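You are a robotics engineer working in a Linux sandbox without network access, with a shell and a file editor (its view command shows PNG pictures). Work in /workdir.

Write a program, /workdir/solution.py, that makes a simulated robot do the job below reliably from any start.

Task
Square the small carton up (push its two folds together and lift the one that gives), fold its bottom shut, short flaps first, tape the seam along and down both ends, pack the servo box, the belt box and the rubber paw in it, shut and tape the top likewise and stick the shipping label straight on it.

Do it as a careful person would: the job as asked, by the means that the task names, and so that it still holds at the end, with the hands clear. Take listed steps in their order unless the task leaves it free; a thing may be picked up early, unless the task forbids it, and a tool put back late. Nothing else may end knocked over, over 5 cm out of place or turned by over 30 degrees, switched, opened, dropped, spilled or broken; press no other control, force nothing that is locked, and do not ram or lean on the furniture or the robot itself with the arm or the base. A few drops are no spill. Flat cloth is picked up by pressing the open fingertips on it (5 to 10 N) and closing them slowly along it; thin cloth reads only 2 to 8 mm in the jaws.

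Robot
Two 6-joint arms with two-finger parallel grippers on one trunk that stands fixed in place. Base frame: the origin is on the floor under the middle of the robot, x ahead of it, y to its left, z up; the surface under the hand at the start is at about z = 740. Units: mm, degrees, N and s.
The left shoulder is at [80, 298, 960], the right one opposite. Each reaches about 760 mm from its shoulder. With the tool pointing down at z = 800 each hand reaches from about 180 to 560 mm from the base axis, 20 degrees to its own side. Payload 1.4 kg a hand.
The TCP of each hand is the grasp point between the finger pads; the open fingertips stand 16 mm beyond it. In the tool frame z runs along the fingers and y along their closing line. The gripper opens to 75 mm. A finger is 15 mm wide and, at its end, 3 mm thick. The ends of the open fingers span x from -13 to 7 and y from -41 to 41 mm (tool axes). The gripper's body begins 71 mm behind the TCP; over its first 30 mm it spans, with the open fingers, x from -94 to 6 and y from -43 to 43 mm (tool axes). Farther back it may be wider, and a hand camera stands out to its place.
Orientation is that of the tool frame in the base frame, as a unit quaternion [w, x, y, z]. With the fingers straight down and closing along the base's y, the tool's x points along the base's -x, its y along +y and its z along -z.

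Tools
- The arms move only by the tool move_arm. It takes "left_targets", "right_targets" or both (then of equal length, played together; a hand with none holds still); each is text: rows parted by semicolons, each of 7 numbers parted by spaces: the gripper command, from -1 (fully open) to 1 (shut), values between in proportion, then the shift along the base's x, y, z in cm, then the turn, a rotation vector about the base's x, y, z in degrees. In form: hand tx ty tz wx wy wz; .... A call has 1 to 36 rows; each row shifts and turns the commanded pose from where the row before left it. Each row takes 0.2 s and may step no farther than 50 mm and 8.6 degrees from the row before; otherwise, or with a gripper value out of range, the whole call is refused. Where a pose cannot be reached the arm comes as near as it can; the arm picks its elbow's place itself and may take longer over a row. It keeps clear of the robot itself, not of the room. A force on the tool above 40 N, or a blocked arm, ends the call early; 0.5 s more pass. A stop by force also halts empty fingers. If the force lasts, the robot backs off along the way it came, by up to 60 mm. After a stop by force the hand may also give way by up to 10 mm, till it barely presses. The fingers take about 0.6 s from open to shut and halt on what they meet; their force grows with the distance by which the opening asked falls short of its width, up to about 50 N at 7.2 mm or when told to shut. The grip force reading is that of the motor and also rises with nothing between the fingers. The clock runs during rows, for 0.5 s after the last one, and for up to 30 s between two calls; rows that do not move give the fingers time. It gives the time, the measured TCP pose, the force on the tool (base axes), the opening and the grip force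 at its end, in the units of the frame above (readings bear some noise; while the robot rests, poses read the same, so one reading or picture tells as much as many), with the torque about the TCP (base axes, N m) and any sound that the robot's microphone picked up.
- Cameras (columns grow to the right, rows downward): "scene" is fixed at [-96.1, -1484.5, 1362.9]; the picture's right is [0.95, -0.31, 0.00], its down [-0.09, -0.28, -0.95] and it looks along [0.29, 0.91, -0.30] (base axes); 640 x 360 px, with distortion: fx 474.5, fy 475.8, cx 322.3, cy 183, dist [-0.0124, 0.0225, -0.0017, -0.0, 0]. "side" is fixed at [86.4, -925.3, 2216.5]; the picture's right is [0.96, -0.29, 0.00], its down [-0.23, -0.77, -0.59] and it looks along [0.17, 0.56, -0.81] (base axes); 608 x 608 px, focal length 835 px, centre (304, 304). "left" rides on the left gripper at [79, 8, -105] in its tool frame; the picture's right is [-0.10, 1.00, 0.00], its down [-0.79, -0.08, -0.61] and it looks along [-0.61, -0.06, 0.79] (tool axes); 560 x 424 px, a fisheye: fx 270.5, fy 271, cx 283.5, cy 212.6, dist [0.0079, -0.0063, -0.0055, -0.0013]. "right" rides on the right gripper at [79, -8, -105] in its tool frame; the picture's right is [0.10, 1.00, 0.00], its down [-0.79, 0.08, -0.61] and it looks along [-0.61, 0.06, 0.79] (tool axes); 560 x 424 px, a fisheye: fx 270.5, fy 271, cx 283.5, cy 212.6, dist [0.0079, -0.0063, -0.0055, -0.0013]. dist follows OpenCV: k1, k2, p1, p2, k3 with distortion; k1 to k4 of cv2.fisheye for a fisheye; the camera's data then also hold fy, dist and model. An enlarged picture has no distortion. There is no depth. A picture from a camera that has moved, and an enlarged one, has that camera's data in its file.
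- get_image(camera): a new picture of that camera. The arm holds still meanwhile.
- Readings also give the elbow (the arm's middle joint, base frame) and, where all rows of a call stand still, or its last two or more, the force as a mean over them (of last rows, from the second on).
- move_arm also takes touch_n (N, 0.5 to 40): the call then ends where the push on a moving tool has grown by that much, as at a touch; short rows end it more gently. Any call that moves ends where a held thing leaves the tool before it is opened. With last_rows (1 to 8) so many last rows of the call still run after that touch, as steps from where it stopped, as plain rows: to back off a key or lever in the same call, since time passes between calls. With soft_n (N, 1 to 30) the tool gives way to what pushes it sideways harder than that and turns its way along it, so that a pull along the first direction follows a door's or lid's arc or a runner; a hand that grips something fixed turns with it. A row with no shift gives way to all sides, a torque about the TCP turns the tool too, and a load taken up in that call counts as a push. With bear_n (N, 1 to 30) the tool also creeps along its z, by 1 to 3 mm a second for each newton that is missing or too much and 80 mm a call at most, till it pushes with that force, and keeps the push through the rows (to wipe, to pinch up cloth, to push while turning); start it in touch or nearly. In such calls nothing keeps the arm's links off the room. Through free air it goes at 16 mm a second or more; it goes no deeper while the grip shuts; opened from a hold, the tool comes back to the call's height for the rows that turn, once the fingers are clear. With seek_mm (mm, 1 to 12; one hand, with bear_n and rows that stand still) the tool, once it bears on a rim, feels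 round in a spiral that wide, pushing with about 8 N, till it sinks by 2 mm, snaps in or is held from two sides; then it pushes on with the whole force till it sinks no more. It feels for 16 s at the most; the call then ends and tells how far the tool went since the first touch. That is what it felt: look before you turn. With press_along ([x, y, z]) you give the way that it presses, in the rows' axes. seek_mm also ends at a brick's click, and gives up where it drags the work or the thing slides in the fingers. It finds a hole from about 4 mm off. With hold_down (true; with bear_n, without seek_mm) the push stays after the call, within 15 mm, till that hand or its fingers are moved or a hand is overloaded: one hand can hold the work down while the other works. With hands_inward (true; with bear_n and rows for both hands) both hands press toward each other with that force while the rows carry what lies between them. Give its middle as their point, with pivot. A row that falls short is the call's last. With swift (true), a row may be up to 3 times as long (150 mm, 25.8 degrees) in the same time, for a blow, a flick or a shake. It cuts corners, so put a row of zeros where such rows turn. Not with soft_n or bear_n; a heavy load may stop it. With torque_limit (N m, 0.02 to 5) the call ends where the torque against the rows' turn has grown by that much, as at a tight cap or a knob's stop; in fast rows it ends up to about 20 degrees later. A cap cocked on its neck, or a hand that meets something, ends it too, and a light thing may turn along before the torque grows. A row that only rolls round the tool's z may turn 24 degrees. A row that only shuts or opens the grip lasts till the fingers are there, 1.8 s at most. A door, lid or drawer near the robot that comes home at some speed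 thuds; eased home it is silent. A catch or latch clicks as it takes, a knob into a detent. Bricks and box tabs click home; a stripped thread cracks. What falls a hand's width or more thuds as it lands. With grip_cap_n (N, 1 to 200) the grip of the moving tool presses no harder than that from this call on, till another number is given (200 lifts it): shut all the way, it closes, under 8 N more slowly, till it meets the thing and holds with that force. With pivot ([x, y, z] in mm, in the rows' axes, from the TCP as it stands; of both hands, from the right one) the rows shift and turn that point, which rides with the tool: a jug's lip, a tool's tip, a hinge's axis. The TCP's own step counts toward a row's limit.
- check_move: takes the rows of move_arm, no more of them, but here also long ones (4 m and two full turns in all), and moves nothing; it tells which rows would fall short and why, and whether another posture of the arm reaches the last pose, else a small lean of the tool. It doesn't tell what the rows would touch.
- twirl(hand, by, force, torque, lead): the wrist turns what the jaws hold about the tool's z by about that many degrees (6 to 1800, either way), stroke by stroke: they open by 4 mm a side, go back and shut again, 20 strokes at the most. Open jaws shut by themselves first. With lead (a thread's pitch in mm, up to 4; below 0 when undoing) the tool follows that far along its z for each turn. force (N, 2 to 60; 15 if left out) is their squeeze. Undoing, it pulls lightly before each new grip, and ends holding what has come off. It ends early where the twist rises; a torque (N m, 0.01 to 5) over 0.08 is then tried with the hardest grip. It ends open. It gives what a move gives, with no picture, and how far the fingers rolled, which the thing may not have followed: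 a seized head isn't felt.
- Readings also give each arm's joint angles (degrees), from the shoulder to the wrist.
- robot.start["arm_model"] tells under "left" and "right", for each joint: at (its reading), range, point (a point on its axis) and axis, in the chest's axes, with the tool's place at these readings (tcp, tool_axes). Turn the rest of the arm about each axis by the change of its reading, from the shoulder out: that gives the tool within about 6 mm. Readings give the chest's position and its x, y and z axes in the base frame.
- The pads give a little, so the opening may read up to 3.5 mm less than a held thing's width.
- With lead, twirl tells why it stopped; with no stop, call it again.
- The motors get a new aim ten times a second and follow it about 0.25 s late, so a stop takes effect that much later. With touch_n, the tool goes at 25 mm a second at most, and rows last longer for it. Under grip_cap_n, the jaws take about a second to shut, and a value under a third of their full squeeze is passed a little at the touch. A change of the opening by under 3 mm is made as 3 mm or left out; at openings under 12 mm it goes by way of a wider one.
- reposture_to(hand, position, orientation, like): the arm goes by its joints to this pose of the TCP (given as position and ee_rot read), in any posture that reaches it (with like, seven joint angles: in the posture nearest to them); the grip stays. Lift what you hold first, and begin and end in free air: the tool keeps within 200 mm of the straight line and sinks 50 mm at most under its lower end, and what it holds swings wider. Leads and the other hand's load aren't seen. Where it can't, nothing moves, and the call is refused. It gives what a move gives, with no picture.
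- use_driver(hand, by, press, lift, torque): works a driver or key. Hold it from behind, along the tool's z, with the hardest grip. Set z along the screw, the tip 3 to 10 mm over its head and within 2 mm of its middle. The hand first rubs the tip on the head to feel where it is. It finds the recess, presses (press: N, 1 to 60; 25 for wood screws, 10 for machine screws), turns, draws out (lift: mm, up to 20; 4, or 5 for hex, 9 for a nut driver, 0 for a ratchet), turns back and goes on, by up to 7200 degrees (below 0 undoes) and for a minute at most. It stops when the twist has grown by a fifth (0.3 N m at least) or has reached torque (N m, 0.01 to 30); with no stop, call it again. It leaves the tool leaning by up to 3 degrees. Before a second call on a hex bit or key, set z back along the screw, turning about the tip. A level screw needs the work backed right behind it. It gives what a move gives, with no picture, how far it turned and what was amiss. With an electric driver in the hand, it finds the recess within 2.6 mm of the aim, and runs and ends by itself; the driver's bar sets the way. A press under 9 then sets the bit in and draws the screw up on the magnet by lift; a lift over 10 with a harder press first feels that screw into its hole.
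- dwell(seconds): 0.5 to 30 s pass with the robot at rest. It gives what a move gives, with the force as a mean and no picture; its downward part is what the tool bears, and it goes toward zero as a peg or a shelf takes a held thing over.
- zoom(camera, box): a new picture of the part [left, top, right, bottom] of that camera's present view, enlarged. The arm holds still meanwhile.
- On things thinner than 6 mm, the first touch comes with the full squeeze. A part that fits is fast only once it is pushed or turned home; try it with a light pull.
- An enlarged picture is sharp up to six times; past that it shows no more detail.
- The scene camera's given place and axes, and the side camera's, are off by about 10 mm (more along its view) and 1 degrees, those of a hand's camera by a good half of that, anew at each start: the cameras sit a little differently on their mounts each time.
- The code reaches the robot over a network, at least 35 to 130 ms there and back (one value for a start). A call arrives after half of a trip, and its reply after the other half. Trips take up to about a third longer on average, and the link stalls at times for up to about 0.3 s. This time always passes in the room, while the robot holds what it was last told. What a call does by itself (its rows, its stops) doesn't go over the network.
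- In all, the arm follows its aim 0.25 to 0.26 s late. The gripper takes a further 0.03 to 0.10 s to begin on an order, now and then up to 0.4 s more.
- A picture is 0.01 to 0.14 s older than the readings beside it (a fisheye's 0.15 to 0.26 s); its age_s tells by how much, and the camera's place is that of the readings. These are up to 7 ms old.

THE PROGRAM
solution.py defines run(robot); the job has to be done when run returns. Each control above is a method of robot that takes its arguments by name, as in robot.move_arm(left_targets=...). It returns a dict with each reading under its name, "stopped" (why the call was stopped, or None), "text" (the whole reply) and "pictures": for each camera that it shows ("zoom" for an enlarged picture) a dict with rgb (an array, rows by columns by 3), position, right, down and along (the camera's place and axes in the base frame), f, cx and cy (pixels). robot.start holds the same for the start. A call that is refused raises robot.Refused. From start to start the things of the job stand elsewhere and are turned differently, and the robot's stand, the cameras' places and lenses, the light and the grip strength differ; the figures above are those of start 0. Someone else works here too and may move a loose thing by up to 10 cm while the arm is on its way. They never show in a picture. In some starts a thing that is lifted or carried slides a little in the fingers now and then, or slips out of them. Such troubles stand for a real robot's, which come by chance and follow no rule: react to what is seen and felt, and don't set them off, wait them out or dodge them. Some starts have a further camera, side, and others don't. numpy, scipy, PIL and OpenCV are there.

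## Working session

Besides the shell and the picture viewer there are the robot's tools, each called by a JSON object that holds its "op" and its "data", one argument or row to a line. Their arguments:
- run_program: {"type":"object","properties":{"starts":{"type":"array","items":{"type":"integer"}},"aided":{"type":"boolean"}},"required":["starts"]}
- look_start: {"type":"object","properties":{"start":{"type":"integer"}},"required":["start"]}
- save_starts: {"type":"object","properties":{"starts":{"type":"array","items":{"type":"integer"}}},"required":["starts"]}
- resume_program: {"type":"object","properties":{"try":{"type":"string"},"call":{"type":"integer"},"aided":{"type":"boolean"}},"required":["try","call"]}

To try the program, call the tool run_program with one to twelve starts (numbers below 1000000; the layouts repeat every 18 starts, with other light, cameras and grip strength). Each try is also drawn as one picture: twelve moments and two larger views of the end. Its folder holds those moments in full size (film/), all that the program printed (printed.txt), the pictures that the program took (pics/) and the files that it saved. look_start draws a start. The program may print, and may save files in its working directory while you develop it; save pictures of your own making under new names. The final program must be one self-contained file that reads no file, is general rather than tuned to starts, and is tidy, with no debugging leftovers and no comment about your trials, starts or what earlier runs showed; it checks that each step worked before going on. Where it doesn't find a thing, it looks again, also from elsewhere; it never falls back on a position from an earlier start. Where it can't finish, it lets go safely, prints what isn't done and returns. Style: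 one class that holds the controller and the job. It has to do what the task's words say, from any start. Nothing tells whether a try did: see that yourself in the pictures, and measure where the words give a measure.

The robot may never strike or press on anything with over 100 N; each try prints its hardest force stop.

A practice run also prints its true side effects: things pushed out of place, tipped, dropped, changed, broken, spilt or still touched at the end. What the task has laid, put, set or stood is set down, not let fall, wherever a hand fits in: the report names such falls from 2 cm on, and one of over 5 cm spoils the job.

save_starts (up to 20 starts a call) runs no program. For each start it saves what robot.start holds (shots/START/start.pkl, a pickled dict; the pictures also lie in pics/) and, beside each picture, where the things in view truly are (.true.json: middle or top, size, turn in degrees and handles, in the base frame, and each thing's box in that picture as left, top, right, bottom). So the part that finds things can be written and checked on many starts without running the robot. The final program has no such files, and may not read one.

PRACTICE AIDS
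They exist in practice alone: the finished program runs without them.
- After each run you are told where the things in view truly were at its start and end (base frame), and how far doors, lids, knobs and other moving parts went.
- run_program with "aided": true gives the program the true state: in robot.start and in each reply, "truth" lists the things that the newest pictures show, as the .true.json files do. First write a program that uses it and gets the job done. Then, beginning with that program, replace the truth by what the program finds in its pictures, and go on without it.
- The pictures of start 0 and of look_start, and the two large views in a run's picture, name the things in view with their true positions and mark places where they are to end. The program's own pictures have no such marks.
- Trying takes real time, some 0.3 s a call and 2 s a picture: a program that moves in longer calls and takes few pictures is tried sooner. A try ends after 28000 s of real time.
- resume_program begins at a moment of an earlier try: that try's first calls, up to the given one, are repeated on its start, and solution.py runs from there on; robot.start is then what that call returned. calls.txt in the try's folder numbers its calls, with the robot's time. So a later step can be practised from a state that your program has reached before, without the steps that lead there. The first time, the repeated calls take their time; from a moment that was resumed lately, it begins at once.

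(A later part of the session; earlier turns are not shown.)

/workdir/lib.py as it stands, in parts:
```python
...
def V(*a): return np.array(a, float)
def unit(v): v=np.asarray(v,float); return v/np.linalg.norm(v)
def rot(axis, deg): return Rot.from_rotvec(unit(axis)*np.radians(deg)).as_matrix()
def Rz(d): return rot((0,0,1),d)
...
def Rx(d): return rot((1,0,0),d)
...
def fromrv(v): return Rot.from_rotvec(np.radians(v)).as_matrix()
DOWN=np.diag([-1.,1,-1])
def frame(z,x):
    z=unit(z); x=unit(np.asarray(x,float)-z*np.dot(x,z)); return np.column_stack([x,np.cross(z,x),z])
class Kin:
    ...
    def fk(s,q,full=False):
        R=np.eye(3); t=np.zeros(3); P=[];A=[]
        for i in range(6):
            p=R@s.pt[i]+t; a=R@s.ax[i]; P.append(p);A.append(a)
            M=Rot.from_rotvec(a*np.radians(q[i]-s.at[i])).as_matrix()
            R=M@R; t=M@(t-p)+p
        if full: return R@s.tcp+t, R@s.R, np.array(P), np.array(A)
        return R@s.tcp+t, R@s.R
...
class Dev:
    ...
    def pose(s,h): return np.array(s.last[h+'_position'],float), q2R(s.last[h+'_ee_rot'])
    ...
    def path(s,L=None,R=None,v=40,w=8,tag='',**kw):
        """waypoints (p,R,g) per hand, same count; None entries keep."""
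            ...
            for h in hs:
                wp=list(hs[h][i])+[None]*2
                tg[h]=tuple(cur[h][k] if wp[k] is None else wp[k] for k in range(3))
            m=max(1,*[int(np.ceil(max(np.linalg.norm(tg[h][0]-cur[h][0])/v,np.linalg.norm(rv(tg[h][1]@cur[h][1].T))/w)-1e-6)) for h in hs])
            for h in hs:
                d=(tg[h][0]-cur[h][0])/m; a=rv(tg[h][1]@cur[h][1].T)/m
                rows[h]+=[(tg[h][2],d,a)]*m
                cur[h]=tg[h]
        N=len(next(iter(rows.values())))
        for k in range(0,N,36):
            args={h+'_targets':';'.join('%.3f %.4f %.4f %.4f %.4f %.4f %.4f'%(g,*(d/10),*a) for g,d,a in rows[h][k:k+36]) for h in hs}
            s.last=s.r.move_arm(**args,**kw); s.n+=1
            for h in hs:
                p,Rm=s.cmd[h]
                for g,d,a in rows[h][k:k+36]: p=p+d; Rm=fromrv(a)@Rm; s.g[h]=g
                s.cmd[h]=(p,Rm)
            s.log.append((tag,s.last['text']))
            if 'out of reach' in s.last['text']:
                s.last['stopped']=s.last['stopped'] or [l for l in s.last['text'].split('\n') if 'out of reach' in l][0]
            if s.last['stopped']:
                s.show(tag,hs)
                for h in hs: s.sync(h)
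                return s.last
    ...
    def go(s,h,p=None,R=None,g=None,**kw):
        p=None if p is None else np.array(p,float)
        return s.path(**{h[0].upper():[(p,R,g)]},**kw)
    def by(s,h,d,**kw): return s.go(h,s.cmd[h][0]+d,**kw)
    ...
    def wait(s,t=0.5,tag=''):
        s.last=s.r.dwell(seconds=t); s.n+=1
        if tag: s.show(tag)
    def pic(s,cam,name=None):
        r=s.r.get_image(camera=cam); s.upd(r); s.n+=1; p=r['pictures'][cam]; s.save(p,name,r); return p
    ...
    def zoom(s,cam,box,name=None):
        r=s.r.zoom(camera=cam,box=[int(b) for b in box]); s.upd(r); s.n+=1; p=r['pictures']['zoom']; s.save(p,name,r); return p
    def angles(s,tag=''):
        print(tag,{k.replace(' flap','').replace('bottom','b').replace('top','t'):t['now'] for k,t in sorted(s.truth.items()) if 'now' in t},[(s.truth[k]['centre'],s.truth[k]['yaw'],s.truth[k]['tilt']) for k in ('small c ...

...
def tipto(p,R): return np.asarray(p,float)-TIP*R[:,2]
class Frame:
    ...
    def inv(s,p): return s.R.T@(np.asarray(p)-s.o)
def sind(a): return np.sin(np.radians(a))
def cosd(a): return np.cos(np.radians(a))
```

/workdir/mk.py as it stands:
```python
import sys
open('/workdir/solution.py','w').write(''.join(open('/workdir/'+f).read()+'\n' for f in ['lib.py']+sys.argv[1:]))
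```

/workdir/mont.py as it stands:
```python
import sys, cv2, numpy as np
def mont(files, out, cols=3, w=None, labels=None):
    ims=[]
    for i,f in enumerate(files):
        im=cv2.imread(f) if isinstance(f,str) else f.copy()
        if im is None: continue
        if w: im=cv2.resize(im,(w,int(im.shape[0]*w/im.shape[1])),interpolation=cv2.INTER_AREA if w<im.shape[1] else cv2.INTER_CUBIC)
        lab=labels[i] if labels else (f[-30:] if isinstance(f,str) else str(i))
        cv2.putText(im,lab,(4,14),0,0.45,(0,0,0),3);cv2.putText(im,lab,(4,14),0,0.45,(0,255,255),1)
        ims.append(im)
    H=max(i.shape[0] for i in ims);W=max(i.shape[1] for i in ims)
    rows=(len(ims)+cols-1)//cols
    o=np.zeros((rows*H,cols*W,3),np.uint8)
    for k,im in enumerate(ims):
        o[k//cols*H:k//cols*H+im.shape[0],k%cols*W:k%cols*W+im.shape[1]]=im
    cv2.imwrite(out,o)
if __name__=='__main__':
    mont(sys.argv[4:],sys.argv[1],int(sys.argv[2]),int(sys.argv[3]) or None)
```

{"op": "run_program", "data": {
  "starts": [0],
  "aided": true
}}

```text
start 0: the program ran to its end; ended at 15 s after 14 calls; force stops 0; side effects: none; picture: runs/005_start0/film.png
truly, at the start (base frame, mm): small carton middle [419.0, -71.0, 742.0], turned -84.0 degrees; servo box middle [389.0, 236.0, 764.0], turned 114.0 degrees; small carton inside top [377.0, -75.0, 818.0], turned -84.0 degrees; belt box middle [294.0, 255.0, 761.0], turned 109.0 degrees; rubber paw middle [350.0, 333.0, 764.0], turned -69.0 degrees; shipping label middle [541.0, 209.0, 815.0], turned -98.0 degrees; order board middle [335.0, 271.0, 744.0], turned 111.0 degrees; small carton left bottom flap middle [334.0, -45.0, 748.0], turned to 0.0 degrees (shut 90.0, open 0.0); small carton front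 bottom flap middle [333.0, -80.0, 742.0], turned to 0.0 degrees (shut 90.0, open 0.0); small carton left wall middle [416.0, -36.0, 748.0], turned to 2.0 degrees (shut 90.0, open 0.0); small carton back bottom flap middle [348.0, -229.0, 751.0], turned to 0.0 degrees (shut 90.0, open 0.0); label feeder middle [567.0, 205.0, 777.0], turned -98.0 degrees; small carton right bottom flap middle [356.0, -264.0, 744.0], turned to -0.0 degrees (shut 90.0, open 0.0); small carton back wall middle [434.0, -221.0, 751.0], turned to 178.0 degrees (shut 90.0, open 0.0); small carton left top flap middle [498.0, -28.0, 748.0], turned to 0.0 degrees (shut 90.0, open 0.0); small carton front top flap middle [505.0, -63.0, 742.0], turned to 0.0 degrees (shut 90.0, open 0.0)
truly, at the end (base frame, mm): small carton middle [419.0, -71.0, 742.0], turned -84.0 degrees; servo box middle [389.0, 236.0, 764.0], turned 114.0 degrees; small carton inside top [377.0, -75.0, 818.0], turned -84.0 degrees; belt box middle [294.0, 255.0, 761.0], turned 109.0 degrees; rubber paw middle [350.0, 333.0, 764.0], turned -69.0 degrees; shipping label middle [541.0, 209.0, 815.0], turned -98.0 degrees; small carton right wall middle [438.0, -256.0, 744.0], turned to 2.0 degrees (shut 90.0, open 0.0); small carton back wall middle [434.0, -221.0, 751.0], turned to 178.0 degrees (shut 90.0, open 0.0); small carton right bottom flap middle [356.0, -264.0, 744.0], turned to -0.0 degrees (shut 90.0, open 0.0); small carton left wall middle [416.0, -36.0, 748.0], turned to 2.0 degrees (shut 90.0, open 0.0); small carton back bottom flap middle [348.0, -229.0, 751.0], turned to 0.0 degrees (shut 90.0, open 0.0); small carton right top flap middle [520.0, -247.0, 744.0], turned to -0.0 degrees (shut 90.0, open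 0.0); small carton back top flap middle [520.0, -212.0, 751.0], turned to 0.0 degrees (shut 90.0, open 0.0); small carton left top flap middle [498.0, -28.0, 748.0], turned to 0.0 degrees (shut 90.0, open 0.0); small carton left bottom flap middle [334.0, -45.0, 748.0], turned to 0.0 degrees (shut 90.0, open 0.0); small carton front top flap middle [505.0, -63.0, 742.0], turned to 0.0 degrees (shut 90.0, open 0.0)
truly, parts that move: small carton left bottom flap turns from 90 (shut) to 0 (open) degrees: 0 at the start, 0 to 0 on the way, 0 at the end; small carton front bottom flap turns from 90 (shut) to 0 (open) degrees: 0 at the start, 0 to 0 on the way, 0 at the end; small carton left wall turns from 90 (shut) to 0 (open) degrees: 2 at the start, 2 to 2 on the way, 2 at the end; small carton back bottom flap turns from 90 (shut) to 0 (open) degrees: 0 at the start, 0 to 0 on the way, 0 at the end; small carton right bottom flap turns from 90 (shut) to 0 (open) degrees: -0 at the start, -0 to -0 on the way, -0 at the end; small carton back wall turns from 90 (shut) to 0 (open) degrees: 178 at the start, 178 to 178 on the way, 178 at the end; small carton left top flap turns from 90 (shut) to 0 (open) degrees: 0 at the start, 0 to 0 on the way, 0 at the end; small carton front top flap turns from 90 (shut) to 0 (open) degrees: 0 at the start, 0 to 0 on the way, 0 at the end
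above t=2.6 | l p[403.9  65.1 908.1] e[ -1.1   2.7 127.6] er[ 0.3 -0.4 -0.3] F[-0.8  0.4  0. ] w0.0 | r p[ 428.9 -333.8  906.6] e[-21.1  31.9 130.3] er[-5.  -0.2 -0.7] F[ 0.8  0.5 -0.2] w0.0 STOP right hand out of reach, approached as far as the arm can: row 10 (row 10: joint 4 at its end (1 is at the shoulder); short by 38.0 mm and 5.0 degrees)
touch t=4.8 | l p[406.9  63.1 871.2] e[ 3.  -2.   3.1] er[-0.3 -0.6 -0. ] F[0.  0.7 1.4] w0.0
left [-130.5    2.2  115.8]
up t=5.6 | l p[406.8  63.2 871.3] e[ 2.9 -1.9  1.2] er[-0.3 -0.6 -0. ] F[-0.6  1.2 -0.1] w0.0
touch t=7.9 | r p[ 432.5 -335.6  870.6] e[ 3.6 -1.8  4. ] er[-0.2 -0.6  0. ] F[-0.5  0.4  0.3] w0.0
right [254.3 -14.  118.3]
up t=8.7 | r p[ 432.1 -335.   869.9] e[ 3.2 -1.2  1.3] er[-0.2 -0.5  0.1] F[-2.5  1.   0.4] w0.0
left in t=10.1 | l p[407.   47.8 870.4] e[ 1.4 -1.4  0.3] er[-0.5 -0.3  0. ] F[-4.7  3.1 -0.4] w0.0
right in t=11.5 | r p[ 427.8 -316.1  864.2] e[ 1.  -2.2 -4.4] er[0.2 0.5 0. ] F[ 2.2 -2.  -0.2] w0.0
 {'back b': 0.0, 'back t': 0.0, 'back wall': 178.0, 'front b': 0.0, 'front t': 0.0, 'left b': 0.0, 'left t': 0.0, 'left wall': 2.0, 'right b': -0.0, 'right t': -0.0, 'right wall': 2.0} [([419.0, -71.0, 742.0], -84.0, 0)] call 8
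right in t=12.7 | r p[ 427.  -307.7  863.6] e[ 1.  -1.7 -5. ] er[ 0.2  0.6 -0. ] F[ 1.2 -0.9  0.1] w0.0
 {'back b': 0.0, 'back t': 0.0, 'back wall': 178.0, 'front b': 0.0, 'front t': 0.0, 'left b': 0.0, 'left t': 0.0, 'left wall': 2.0, 'right b': -0.0, 'right t': -0.0, 'right wall': 2.0} [([419.0, -71.0, 742.0], -84.0, 0)] call 10
right in t=13.9 | r p[ 426.7 -299.6  864.2] e[ 1.6 -1.6 -4.4] er[0.1 0.6 0.1] F[ 5.2 -1.6  0.2] w0.0
 {'back b': 0.0, 'back t': 0.0, 'back wall': 178.0, 'front b': 0.0, 'front t': 0.0, 'left b': 0.0, 'left t': 0.0, 'left wall': 2.0, 'right b': -0.0, 'right t': -0.0, 'right wall': 2.0} [([419.0, -71.0, 742.0], -84.0, 0)] call 12
right in t=15.1 | r p[ 425.8 -291.9  863.4] e[ 1.5 -1.9 -5.2] er[0.1 0.6 0.1] F[ 3.1 -2.  -0.3] w0.0
 {'back b': 0.0, 'back t': 0.0, 'back wall': 178.0, 'front b': 0.0, 'front t': 0.0, 'left b': 0.0, 'left t': 0.0, 'left wall': 2.0, 'right b': -0.0, 'right t': -0.0, 'right wall': 2.0} [([419.0, -71.0, 742.0], -84.0, 0)] call 14
```

```bash
cd /workdir; cat >> lib.py <<'EOF'
L1,L2,OFF,D4,D6,DX=264.0,252.3,13.78,73.9,166.5,43.6
QR=np.array([[-148,173],[-88,118],[2,175],[-88,88],[2,178],[-118,118.]])
def ik(h,p,R):
    """analytic IK -> (q, margin deg)"""
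    sg=1 if h=='right' else -1
    w=np.asarray(p,float)-D6*R[:,2]-DX*R[:,0]-V(60,-300*sg,960)
    yaw=np.arctan2(w[1],w[0]); er=V(np.cos(yaw),np.sin(yaw),0); et=V(-er[1],er[0],0); z=R[:,2]
    pitch=np.degrees(np.arctan2(z@er,z[2]))%360
    u=sind(pitch)*er+cosd(pitch)*V(0,0,1)
    w1=w-D4*u; r=w1@er-20; hh=w1[2]; dd=np.hypot(r,hh)
    c=(dd*dd-L1*L1-L2*L2)/(2*L1*L2); over=max(0,abs(c)-1); e=np.degrees(np.arccos(np.clip(c,-1,1)))
    q2=np.degrees(np.arctan2(r,hh)-np.arctan2(L2*sind(e),L1+L2*cosd(e))); q3=e+OFF
    q4=pitch-q2-q3; s5=np.degrees(np.arcsin(np.clip(z@et,-1,1)))
    a5=np.cross(u,et)
    q6=np.degrees(np.arctan2(np.cross(-a5,R[:,0])@z,-a5@R[:,0]))
    q=V(sg*np.degrees(yaw),q2,q3,q4,90-sg*s5,sg*q6)
    m=np.minimum(q-QR[:,0],QR[:,1]-q); m[2]=min(m[2],e-8)
    return q,m.min()-over*500
EOF
python3 - <<'EOF'
import sys; sys.path.insert(0,'/workdir')
from lib import *
st=pickle.load(open('/workdir/shots/0/start.pkl','rb'))
for h in ('left','right'):
    k=Kin(st['arm_model'][h])
    for q in ([20,30,80,50,60,40],[-30,60,60,10,120,-70]):
        p,R=k.fk(np.array(q,float)); print(h,q,ik(h,p,R))
EOF
```

```text
left [20, 30, 80, 50, 60, 40] (array([20. , 29.9, 80.2, 49.9, 60. , 40. ]), np.float64(38.070788149798815))
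left [-30, 60, 60, 10, 120, -70] (array([-30. ,  59.9,  60.2,   9.9, 120. , -70. ]), np.float64(38.40298585882805))
right [20, 30, 80, 50, 60, 40] (array([20. , 29.9, 80.2, 49.9, 60. , 40. ]), np.float64(38.077274327023716))
right [-30, 60, 60, 10, 120, -70] (array([-30. ,  59.9,  60.2,   9.9, 120. , -70. ]), np.float64(38.43744901292797))
```

```bash
cd /workdir; python3 - <<'EOF'
s=open('lib.py').read()
s=s.replace("""        N=len(next(iter(rows.values())))
""","""        N=len(next(iter(rows.values())))
        for h in hs:
            p,Rm=s.cmd[h]
            for j,(g,d,a) in enumerate(rows[h]):
                p=p+d; Rm=fromrv(a)@Rm; q,m=ik(h,p,Rm)
                if m<-0.5: raise RuntimeError(f'unreachable {tag} {h} row {j}/{N} p={p} q={q} m={m:.1f}')
""")
s+='''
def lean(R,h,p,deg):
    """tilt the tool so that it points further away from its arm's base"""
    e=unit(V(p[0]-60,p[1]-(300 if h=='left' else -300),0))
    return rot(np.cross(e,V(0,0,1)),deg)@R
'''
open('lib.py','w').write(s)
EOF
cat > e.py <<'EOF'
def run(robot):
    d=Dev(robot)
    t=d.truth['small carton']; C=Frame((t['centre'][0],t['centre'][1],740),t['yaw'])
    def RL(a): return frame(C.d(sind(a),0.1,-cosd(a)),C.d(0,-1,0))
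    def RR(a): return frame(C.d(-sind(a),0.25,-cosd(a)),C.d(0,-1,0))
    l,r=RL(15),RR(45)
    d.path(L=[(tipto(C.p(-130,0,130),l),l,1),(tipto(C.p(-130,0,25),l),l,1)],R=[(tipto(C.p(285,0,130),r),r,1),(tipto(C.p(285,0,25),r),r,1)],tag='above')
    for h in ('left','right'):
        d.by(h,V(0,0,-40),touch_n=5,tag='touch')
        print(h,C.inv(d.pose(h)[0]+16*d.pose(h)[1][:,2]))
        d.by(h,V(0,0,1),tag='up')
    d.by('left',C.d(16,0,0),v=5,tag='left in')
    d.by('right',C.d(-20,0,0),v=5,tag='right in')
    d.zoom('scene',[270,180,410,270],'a0'); d.angles()
    for i in range(3):
        d.by('right',C.d(-8,0,0),v=4,tag='right in')
        d.zoom('scene',[270,180,410,270],'a%d'%(i+1)); d.angles()
EOF
python3 mk.py e.py
```

```text
(no output)
```

{"op": "run_program", "data": {
  "starts": [0],
  "aided": true
}}

```text
start 0: the program ran to its end; ended at 15 s after 14 calls; force stops 0; side effects: none; picture: runs/006_start0/film.png
truly, at the start (base frame, mm): small carton middle [419.0, -71.0, 742.0], turned -84.0 degrees; servo box middle [389.0, 236.0, 764.0], turned 114.0 degrees; small carton inside top [377.0, -75.0, 818.0], turned -84.0 degrees; belt box middle [294.0, 255.0, 761.0], turned 109.0 degrees; rubber paw middle [350.0, 333.0, 764.0], turned -69.0 degrees; shipping label middle [541.0, 209.0, 815.0], turned -98.0 degrees; order board middle [335.0, 271.0, 744.0], turned 111.0 degrees; small carton left bottom flap middle [334.0, -45.0, 748.0], turned to 0.0 degrees (shut 90.0, open 0.0); small carton front bottom flap middle [333.0, -80.0, 742.0], turned to 0.0 degrees (shut 90.0, open 0.0); small carton left wall middle [416.0, -36.0, 748.0], turned to 2.0 degrees (shut 90.0, open 0.0); small carton back bottom flap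 middle [348.0, -229.0, 751.0], turned to 0.0 degrees (shut 90.0, open 0.0); label feeder middle [567.0, 205.0, 777.0], turned -98.0 degrees; small carton right bottom flap middle [356.0, -264.0, 744.0], turned to -0.0 degrees (shut 90.0, open 0.0); small carton back wall middle [434.0, -221.0, 751.0], turned to 178.0 degrees (shut 90.0, open 0.0); small carton left top flap middle [498.0, -28.0, 748.0], turned to 0.0 degrees (shut 90.0, open 0.0); small carton front top flap middle [505.0, -63.0, 742.0], turned to 0.0 degrees (shut 90.0, open 0.0)
truly, at the end (base frame, mm): small carton middle [419.0, -71.0, 742.0], turned -84.0 degrees; servo box middle [389.0, 236.0, 764.0], turned 114.0 degrees; small carton inside top [377.0, -75.0, 818.0], turned -84.0 degrees; belt box middle [294.0, 255.0, 761.0], turned 109.0 degrees; rubber paw middle [350.0, 333.0, 764.0], turned -69.0 degrees; shipping label middle [541.0, 209.0, 815.0], turned -98.0 degrees; small carton right wall middle [438.0, -256.0, 744.0], turned to 2.0 degrees (shut 90.0, open 0.0); small carton left wall middle [416.0, -36.0, 748.0], turned to 2.0 degrees (shut 90.0, open 0.0); small carton back wall middle [434.0, -221.0, 751.0], turned to 178.0 degrees (shut 90.0, open 0.0); small carton right bottom flap middle [356.0, -264.0, 744.0], turned to -0.0 degrees (shut 90.0, open 0.0); small carton right top flap middle [520.0, -247.0, 744.0], turned to -0.0 degrees (shut 90.0, open 0.0); small carton left top flap middle [498.0, -28.0, 748.0], turned to 0.0 degrees (shut 90.0, open 0.0); small carton left bottom flap middle [334.0, -45.0, 748.0], turned to 0.0 degrees (shut 90.0, open 0.0); small carton back bottom flap middle [348.0, -229.0, 751.0], turned to 0.0 degrees (shut 90.0, open 0.0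); small carton back top flap middle [520.0, -212.0, 751.0], turned to 0.0 degrees (shut 90.0, open 0.0); small carton front top flap middle [505.0, -63.0, 742.0], turned to 0.0 degrees (shut 90.0, open 0.0)
truly, parts that move: small carton left bottom flap turns from 90 (shut) to 0 (open) degrees: 0 at the start, 0 to 0 on the way, 0 at the end; small carton front bottom flap turns from 90 (shut) to 0 (open) degrees: 0 at the start, 0 to 0 on the way, 0 at the end; small carton left wall turns from 90 (shut) to 0 (open) degrees: 2 at the start, 2 to 2 on the way, 2 at the end; small carton back bottom flap turns from 90 (shut) to 0 (open) degrees: 0 at the start, 0 to 0 on the way, 0 at the end; small carton right bottom flap turns from 90 (shut) to 0 (open) degrees: -0 at the start, -0 to -0 on the way, -0 at the end; small carton back wall turns from 90 (shut) to 0 (open) degrees: 178 at the start, 178 to 178 on the way, 178 at the end; small carton left top flap turns from 90 (shut) to 0 (open) degrees: 0 at the start, 0 to 0 on the way, 0 at the end; small carton front top flap turns from 90 (shut) to 0 (open) degrees: 0 at the start, 0 to 0 on the way, 0 at the end
above t=3.2 | l p[406.3  63.4 786.5] e[2.9 1.2 6.1] er[ 0.1 -1.  -0. ] F[-1.4  0.1  1.8] w0.0 | r p[ 447.2 -367.7  780.5] e[ 1.1 -1.9  4.5] er[-0.9 -0.3  0.4] F[-0.9  1.7  1. ] w0.0
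touch t=5.4 | l p[405.6  63.4 760.4] e[ 2.2  1.2 20. ] er[ 0.1 -0.8  0.1] F[0.2 0.3 0.9] w0.0 STOP stopped in row 1 (left hand): the force on the tool changed by as much as was asked; the commanded pose now lies on the row's line, as far along as the tool got
left [-131.     2.5    5. ]
up t=6.2 | l p[405.8  63.6 760.6] e[ 0.2  0.2 -0.8] er[ 0.1 -0.1  0. ] F[ 1.6 -0.1 -0.8] w0.0
touch t=7.8 | r p[ 448.9 -368.   774.5] e[ 2.8 -2.2 38.5] er[-1.  -0.8  0.3] F[-0.5  0.2 -0.3] w0.0 STOP stopped in row 1 (right hand): the force on the tool changed by as much as was asked; the commanded pose now lies on the row's line, as far along as the tool got
right [287.7   2.6  23.4]
up t=8.6 | r p[ 448.7 -368.1  774.5] e[-0.2 -0.1 -1. ] er[-0.   0.1  0. ] F[-0.7  0.3  0.9] w0.0
left in t=10.0 | l p[407.2  48.  764.2] e[-0.1  0.5  2.8] er[-0.5 -0.4 -0.3] F[-3.4  2.6  0.8] w0.0
right in t=11.5 | r p[ 443.8 -349.5  771.8] e[-3.  -1.4 -3.7] er[-0.   0.8  0.1] F[ 1.9 -1.9 -0.4] w0.0
 {'back b': 0.0, 'back wall': 178.0, 'front b': 0.0, 'front t': 0.0, 'left b': 0.0, 'left t': 0.0, 'left wall': 2.0, 'right b': -0.0, 'right t': -0.0, 'right wall': 2.0} [([419.0, -71.0, 742.0], -84.0, 0)] call 8
right in t=12.6 | r p[ 441.6 -340.4  769.6] e[-4.4 -0.2 -5.9] er[-0.   1.1  0.1] F[ 4.1 -2.2 -2.4] w0.0
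 {'back b': 0.0, 'back t': 0.0, 'back wall': 178.0, 'front b': 0.0, 'front t': 0.0, 'left b': 0.0, 'left t': 0.0, 'left wall': 2.0, 'right b': -0.0, 'right t': -0.0, 'right wall': 2.0} [([419.0, -71.0, 742.0], -84.0, 0)] call 10
right in t=13.8 | r p[ 440.9 -332.9  769.2] e[-4.2 -0.7 -6.3] er[-0.   1.3  0.2] F[ 2.7 -2.9 -2.7] w0.0
 {'back b': 0.0, 'back t': 0.0, 'back wall': 178.0, 'front b': 0.0, 'front t': 0.0, 'left b': 0.0, 'left t': 0.0, 'left wall': 2.0, 'right b': -0.0, 'right t': -0.0, 'right wall': 2.0} [([419.0, -71.0, 742.0], -84.0, 0)] call 12
right in t=15.0 | r p[ 440.5 -325.3  768.9] e[-3.8 -1.1 -6.6] er[-0.2  1.2  0.1] F[ 1.8 -2.  -1. ] w0.0
 {'back b': 0.0, 'back t': 0.0, 'back wall': 178.0, 'front b': 0.0, 'front t': 0.0, 'left b': 0.0, 'left t': 0.0, 'left wall': 2.0, 'right b': -0.0, 'right t': -0.0, 'right wall': 2.0} [([419.0, -71.0, 742.0], -84.0, 0)] call 14
```

```bash
cd /workdir; cat > e.py <<'EOF'
def run(robot):
    d=Dev(robot)
    t=d.truth['small carton']; C=Frame((t['centre'][0],t['centre'][1],740),t['yaw'])
    def RL(a): return frame(C.d(sind(a),0.1,-cosd(a)),C.d(0,-1,0))
    def RR(a): return frame(C.d(-sind(a),0.25,-cosd(a)),C.d(0,-1,0))
    l,r=RL(15),RR(45)
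    def T(x,z,R,y=0): return (tipto(C.p(x,y,z),R),R,1)
    d.path(L=[T(-130,130,l),T(-130,25,l)],R=[T(285,130,r),T(285,25,r)])
    d.path(L=[T(-130,-3,l)],R=[T(285,-3,r)],v=10,tag='down')
    d.path(L=[T(-114,-3,l)],R=[T(264,0,r)],v=5,tag='in')
    Z=[270,160,430,270]
    for i in range(3):
        d.path(R=[T(254-10*i,2+3*i,r)],v=4,tag='in')
        d.zoom('scene',Z,'a%d'%i); d.angles()
    l=RL(40)
    d.path(L=[T(-114,-1,l)],tag='tilt')
    def arc(a,rad=120): return T(110+rad*cosd(a)+4*sind(a),2+rad*sind(a),r)
    d.path(R=[arc(a) for a in range(10,50,5)],tag='arc45')
    d.zoom('scene',Z,'a3'); d.angles()
    d.path(R=[arc(a) for a in range(50,95,5)],tag='arc90')
    d.zoom('scene',Z,'a4'); d.angles()
    d.path(R=[arc(a) for a in range(85,25,-5)],tag='back')
    d.zoom('scene',Z,'a5'); d.angles()
EOF
python3 mk.py e.py
```

```text
(no output)
```

{"op": "run_program", "data": {
  "starts": [0],
  "aided": true
}}

```text
start 0: the program ran to its end; ended at 20 s after 16 calls; force stops 0; side effects: none; picture: runs/007_start0/film.png
truly, at the start (base frame, mm): small carton middle [419.0, -71.0, 742.0], turned -84.0 degrees; servo box middle [389.0, 236.0, 764.0], turned 114.0 degrees; small carton inside top [377.0, -75.0, 818.0], turned -84.0 degrees; belt box middle [294.0, 255.0, 761.0], turned 109.0 degrees; rubber paw middle [350.0, 333.0, 764.0], turned -69.0 degrees; shipping label middle [541.0, 209.0, 815.0], turned -98.0 degrees; order board middle [335.0, 271.0, 744.0], turned 111.0 degrees; small carton left bottom flap middle [334.0, -45.0, 748.0], turned to 0.0 degrees (shut 90.0, open 0.0); small carton front bottom flap middle [333.0, -80.0, 742.0], turned to 0.0 degrees (shut 90.0, open 0.0); small carton left wall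 middle [416.0, -36.0, 748.0], turned to 2.0 degrees (shut 90.0, open 0.0); small carton back bottom flap middle [348.0, -229.0, 751.0], turned to 0.0 degrees (shut 90.0, open 0.0); label feeder middle [567.0, 205.0, 777.0], turned -98.0 degrees; small carton right bottom flap middle [356.0, -264.0, 744.0], turned to -0.0 degrees (shut 90.0, open 0.0); small carton back wall middle [434.0, -221.0, 751.0], turned to 178.0 degrees (shut 90.0, open 0.0); small carton left top flap middle [498.0, -28.0, 748.0], turned to 0.0 degrees (shut 90.0, open 0.0); small carton front top flap middle [505.0, -63.0, 742.0], turned to 0.0 degrees (shut 90.0, open 0.0)
truly, at the end (base frame, mm): small carton middle [420.0, -68.0, 742.0], turned -85.0 degrees; servo box middle [389.0, 236.0, 764.0], turned 114.0 degrees; small carton inside top [378.0, -71.0, 818.0], turned -85.0 degrees; belt box middle [294.0, 255.0, 761.0], turned 109.0 degrees; rubber paw middle [350.0, 333.0, 764.0], turned -69.0 degrees; shipping label middle [541.0, 209.0, 815.0], turned -98.0 degrees; small carton right wall middle [435.0, -252.0, 744.0], turned to 2.0 degrees (shut 90.0, open 0.0); small carton left wall middle [418.0, -33.0, 748.0], turned to 2.0 degrees (shut 90.0, open 0.0); small carton back wall middle [433.0, -217.0, 751.0], turned to 178.0 degrees (shut 90.0, open 0.0); small carton right bottom flap middle [353.0, -259.0, 744.0], turned to 0.0 degrees (shut 90.0, open 0.0); small carton right top flap middle [518.0, -245.0, 744.0], turned to 0.0 degrees (shut 90.0, open 0.0); small carton left top flap middle [500.0, -26.0, 748.0], turned to 0.0 degrees (shut 90.0, open 0.0); small carton left bottom flap middle [335.0, -39.0, 748.0], turned to 0.0 degrees (shut 90.0, open 0.0); small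 carton back bottom flap middle [347.0, -224.0, 751.0], turned to 0.0 degrees (shut 90.0, open 0.0); small carton back top flap middle [519.0, -210.0, 751.0], turned to 0.0 degrees (shut 90.0, open 0.0); small carton front top flap middle [506.0, -61.0, 742.0], turned to 0.0 degrees (shut 90.0, open 0.0)
truly, parts that move: small carton left bottom flap turns from 90 (shut) to 0 (open) degrees: 0 at the start, 0 to 0 on the way, 0 at the end; small carton front bottom flap turns from 90 (shut) to 0 (open) degrees: 0 at the start, 0 to 0 on the way, 0 at the end; small carton left wall turns from 90 (shut) to 0 (open) degrees: 2 at the start, 2 to 2 on the way, 2 at the end; small carton back bottom flap turns from 90 (shut) to 0 (open) degrees: 0 at the start, 0 to 0 on the way, 0 at the end; small carton right bottom flap turns from 90 (shut) to 0 (open) degrees: -0 at the start, -0 to -0 on the way, 0 at the end; small carton back wall turns from 90 (shut) to 0 (open) degrees: 178 at the start, 178 to 178 on the way, 178 at the end; small carton left top flap turns from 90 (shut) to 0 (open) degrees: 0 at the start, 0 to 0 on the way, 0 at the end; small carton front top flap turns from 90 (shut) to 0 (open) degrees: 0 at the start, 0 to 0 on the way, 0 at the end
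down t=4.4 | l p[407.   62.9 759.8] e[3.6 0.7 7.4] er[ 0.  -0.9 -0. ] F[-0.8  1.5  4.8] w0.0 | r p[ 448.7 -361.9  771.1] e[ 2.6  3.9 23.1] er[ 1.2 -0.1 -0.5] F[-1.9  2.7  8.8] w0.0
in t=6.1 | l p[406.4  60.3 759.3] e[ 1.3 14.   6.9] er[ 1.9 -0.3  0.3] F[-2.3  5.3  5.2] w0.0 | r p[ 452.1 -357.2  769.4] e[  8.2 -12.3  18.4] er[-0.1 -1.1 -1.5] F[ 1.  -5.6  8.3] w0.0
in t=7.3 | r p[ 452.1 -345.3  768.6] e[  9.3 -10.4  15.6] er[-0.6 -1.6 -0.9] F[ 1.9 -3.6  6.3] w0.0
 {'back b': 0.0, 'back t': 0.0, 'back wall': 178.0, 'front b': 0.0, 'front t': 0.0, 'left b': 0.0, 'left t': 0.0, 'left wall': 2.0, 'right b': -0.0, 'right t': -0.0, 'right wall': 2.0} [([419.0, -71.0, 742.0], -84.0, 0)] call 5
in t=8.7 | r p[ 451.2 -334.6  767.8] e[ 9.4 -9.6 11.8] er[-0.7 -1.8 -0.6] F[ 2.8 -4.   6. ] w0.0
 {'back b': 0.0, 'back t': 0.0, 'back wall': 178.0, 'front b': 0.0, 'front t': 0.0, 'left b': 0.0, 'left t': 0.0, 'left wall': 2.0, 'right b': -0.0, 'right t': -0.0, 'right wall': 2.0} [([419.0, -71.0, 742.0], -84.0, 0)] call 7
in t=10.0 | r p[ 442.7 -318.4  761.2] e[ 2.  -3.4  2.2] er[-0.2 -0.2 -0.1] F[ 1.2 -1.7  0. ] w0.0
 {'back b': 0.0, 'back t': 0.0, 'back wall': 178.0, 'front b': 0.0, 'front t': 0.0, 'left b': 0.0, 'left t': 0.0, 'left wall': 2.0, 'right b': 0.0, 'right t': 0.0, 'right wall': 2.0} [([420.0, -69.0, 746.0], -85.0, 2)] call 9
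tilt t=11.6 | l p[409.3  60.1 761.1] e[4.9 7.7 9.9] er[ 0.9 -0.3  0.9] F[0.5 1.3 2.1] w0.0
arc45 t=13.8 | r p[ 439.3 -280.7  833.9] e[ 2.3 -1.8 -3.9] er[-0.3  0.2  0. ] F[ 3.3 -1.4 -1.5] w0.0
 {'back b': 0.0, 'back t': 0.0, 'back wall': 178.0, 'front b': 0.0, 'front t': 0.0, 'left b': 0.0, 'left t': 0.0, 'left wall': 2.0, 'right b': 0.0, 'right t': 0.0, 'right wall': 2.0} [([420.0, -68.0, 742.0], -85.0, 0)] call 12
arc90 t=16.4 | r p[ 428.8 -196.4  870.5] e[ 0.6 -0.7 -2.5] er[0.5 0.5 0.2] F[ 2.5 -1.8  0. ] w0.0
 {'back b': 0.0, 'back t': 0.0, 'back wall': 178.0, 'front b': 0.0, 'front t': 0.0, 'left b': 0.0, 'left t': 0.0, 'left wall': 2.0, 'right b': 0.0, 'right t': 0.0, 'right wall': 2.0} [([420.0, -68.0, 742.0], -85.0, 0)] call 14
back t=19.6 | r p[ 438.2 -296.7  814.8] e[-0.7  0.4  1.8] er[-0.7  0.2  0.4] F[-3.4  3.4  0.3] w0.0
 {'back b': 0.0, 'back t': 0.0, 'back wall': 178.0, 'front b': 0.0, 'front t': 0.0, 'left b': 0.0, 'left t': 0.0, 'left wall': 2.0, 'right b': 0.0, 'right t': 0.0, 'right wall': 2.0} [([420.0, -68.0, 742.0], -85.0, 0)] call 16
```

```bash
cd /workdir; cat > m.sh <<'EOF'
#!/bin/bash
# m.sh cols width glob...  : montage from the newest run
cd /workdir/runs/$(ls -t /workdir/runs | head -1); c=$1; w=$2; shift 2; python3 /workdir/mont.py /workdir/v/a.png $c $w $(eval ls $@)
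EOF
chmod +x m.sh; ./m.sh 3 560 'a?.png'
```

```text
(no output)
```

View /workdir/v/a.png

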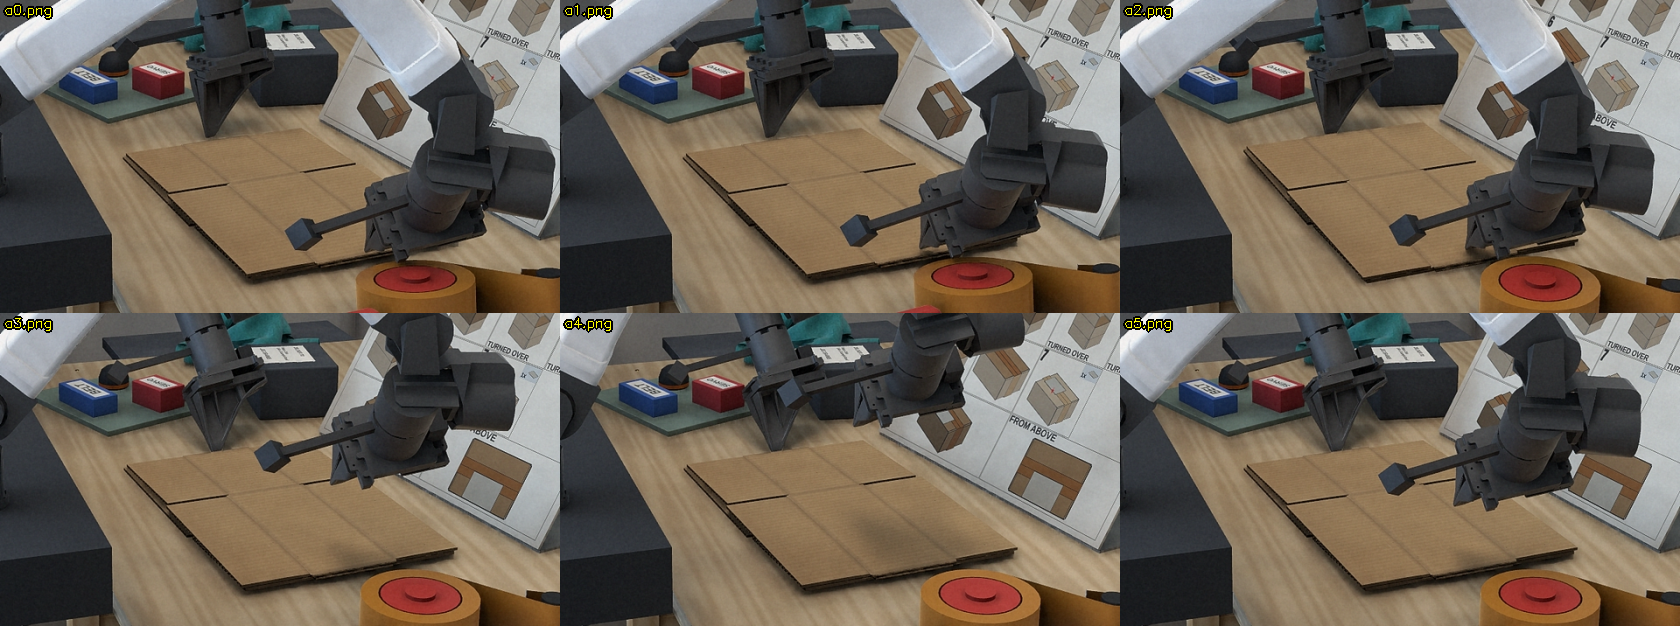

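```bash
cd /workdir
cat > e.py <<'EOF'
def run(robot):
    d=Dev(robot); rng=np.random.default_rng(1)
    pickle.dump(robot.start['truth'],open('truth.pkl','wb'))
    for h in ('right','left'):
        sg=1 if h=='left' else -1
        o='left' if h=='right' else 'right'
        d.go(o,(330,-sg*420,960),DOWN)
        n=0
        while n<22:
            p=V(rng.uniform(300,500),sg*rng.uniform(-120,330),rng.uniform(860,1030))
            tgt=V(rng.uniform(380,520),sg*rng.uniform(-150,200),740)
            R=lean(Rz(rng.uniform(-90,90)),h,p,rng.uniform(0,45))@Rx(rng.uniform(-20,20))@DOWN
            cam=p+R@V(79,0,-105); al=R@V(-.61,0,.79)
            if al@unit(tgt-cam)<0.85 or ik(h,p,R)[1]<3 or (p-R@V(50,0,130))[0]>520 or min(cam[2],(p+R@V(-94,0,-71))[2])<870 or cam[0]<190: continue
            try: d.go(h,p,R)
            except RuntimeError: continue
            if d.last['stopped']: continue
            d.wait(0.5); d.pic(h,f'{h}{n:02d}'); n+=1
        d.go(h,(330,sg*300,960),DOWN)
EOF
python3 mk.py e.py
```

```text
(no output)
```

{"op": "run_program", "data": {
  "starts": [0],
  "aided": true
}}

```text
start 0: the program ran to its end; ended at 182 s after 136 calls; force stops 0; side effects: none; picture: runs/008_start0/film.png
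truly, at the start (base frame, mm): small carton middle [419.0, -71.0, 742.0], turned -84.0 degrees; servo box middle [389.0, 236.0, 764.0], turned 114.0 degrees; small carton inside top [377.0, -75.0, 818.0], turned -84.0 degrees; belt box middle [294.0, 255.0, 761.0], turned 109.0 degrees; rubber paw middle [350.0, 333.0, 764.0], turned -69.0 degrees; shipping label middle [541.0, 209.0, 815.0], turned -98.0 degrees; order board middle [335.0, 271.0, 744.0], turned 111.0 degrees; small carton left bottom flap middle [334.0, -45.0, 748.0], turned to 0.0 degrees (shut 90.0, open 0.0); small carton front bottom flap middle [333.0, -80.0, 742.0], turned to 0.0 degrees (shut 90.0, open 0.0); small carton left wall middle [416.0, -36.0, 748.0], turned to 2.0 degrees (shut 90.0, open 0.0); small carton back bottom flap middle [348.0, -229.0, 751.0], turned to 0.0 degrees (shut 90.0, open 0.0); label feeder middle [567.0, 205.0, 777.0], turned -98.0 degrees; small carton right bottom flap middle [356.0, -264.0, 744.0], turned to -0.0 degrees (shut 90.0, open 0.0); small carton back wall middle [434.0, -221.0, 751.0], turned to 178.0 degrees (shut 90.0, open 0.0); small carton left top flap middle [498.0, -28.0, 748.0], turned to 0.0 degrees (shut 90.0, open 0.0); small carton front top flap middle [505.0, -63.0, 742.0], turned to 0.0 degrees (shut 90.0, open 0.0)
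truly, at the end (base frame, mm): small carton middle [419.0, -71.0, 742.0], turned -84.0 degrees; servo box middle [389.0, 236.0, 764.0], turned 114.0 degrees; small carton inside top [377.0, -75.0, 818.0], turned -84.0 degrees; belt box middle [294.0, 255.0, 761.0], turned 109.0 degrees; rubber paw middle [350.0, 333.0, 764.0], turned -69.0 degrees; shipping label middle [541.0, 209.0, 815.0], turned -98.0 degrees; order board middle [335.0, 271.0, 744.0], turned 111.0 degrees; red tape gun middle [402.0, -502.0, 769.0], turned 8.0 degrees; small carton right bottom flap middle [356.0, -264.0, 744.0], turned to -0.0 degrees (shut 90.0, open 0.0); small carton back bottom flap middle [348.0, -229.0, 751.0], turned to 0.0 degrees (shut 90.0, open 0.0); small carton right wall middle [438.0, -256.0, 744.0], turned to 2.0 degrees (shut 90.0, open 0.0); small carton back wall middle [434.0, -221.0, 751.0], turned to 178.0 degrees (shut 90.0, open 0.0); label feeder middle [567.0, 205.0, 777.0], turned -98.0 degrees; small carton right top flap middle [520.0, -247.0, 744.0], turned to -0.0 degrees (shut 90.0, open 0.0); teal t-shirt middle [589.0, 429.0, 772.0], its own corners (two of the hem, then the upper outer ends) [[504.0, 415.0, 742.0], [581.0, 433.0, 741.0], [637.0, 331.0, 741.0], [532.0, 503.0, 741.0]], the middle of its top edge [679.0, 402.0, 742.0], 20% lying open; small carton back top flap middle [520.0, -212.0, 751.0], turned to 0.0 degrees (shut 90.0, open 0.0)
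truly, parts that move: small carton left bottom flap turns from 90 (shut) to 0 (open) degrees: 0 at the start, 0 to 0 on the way, 0 at the end; small carton front bottom flap turns from 90 (shut) to 0 (open) degrees: 0 at the start, 0 to 0 on the way, 0 at the end; small carton left wall turns from 90 (shut) to 0 (open) degrees: 2 at the start, 2 to 2 on the way, 2 at the end; small carton back bottom flap turns from 90 (shut) to 0 (open) degrees: 0 at the start, 0 to 0 on the way, 0 at the end; small carton right bottom flap turns from 90 (shut) to 0 (open) degrees: -0 at the start, -0 to -0 on the way, -0 at the end; small carton back wall turns from 90 (shut) to 0 (open) degrees: 178 at the start, 178 to 178 on the way, 178 at the end; small carton left top flap turns from 90 (shut) to 0 (open) degrees: 0 at the start, 0 to 0 on the way, 0 at the end; small carton front top flap turns from 90 (shut) to 0 (open) degrees: 0 at the start, 0 to 0 on the way, 0 at the end
```

```bash
cd /workdir; ./m.sh 4 400 'right0[0-3].png left0[0-3].png'
```

```text
(no output)
```

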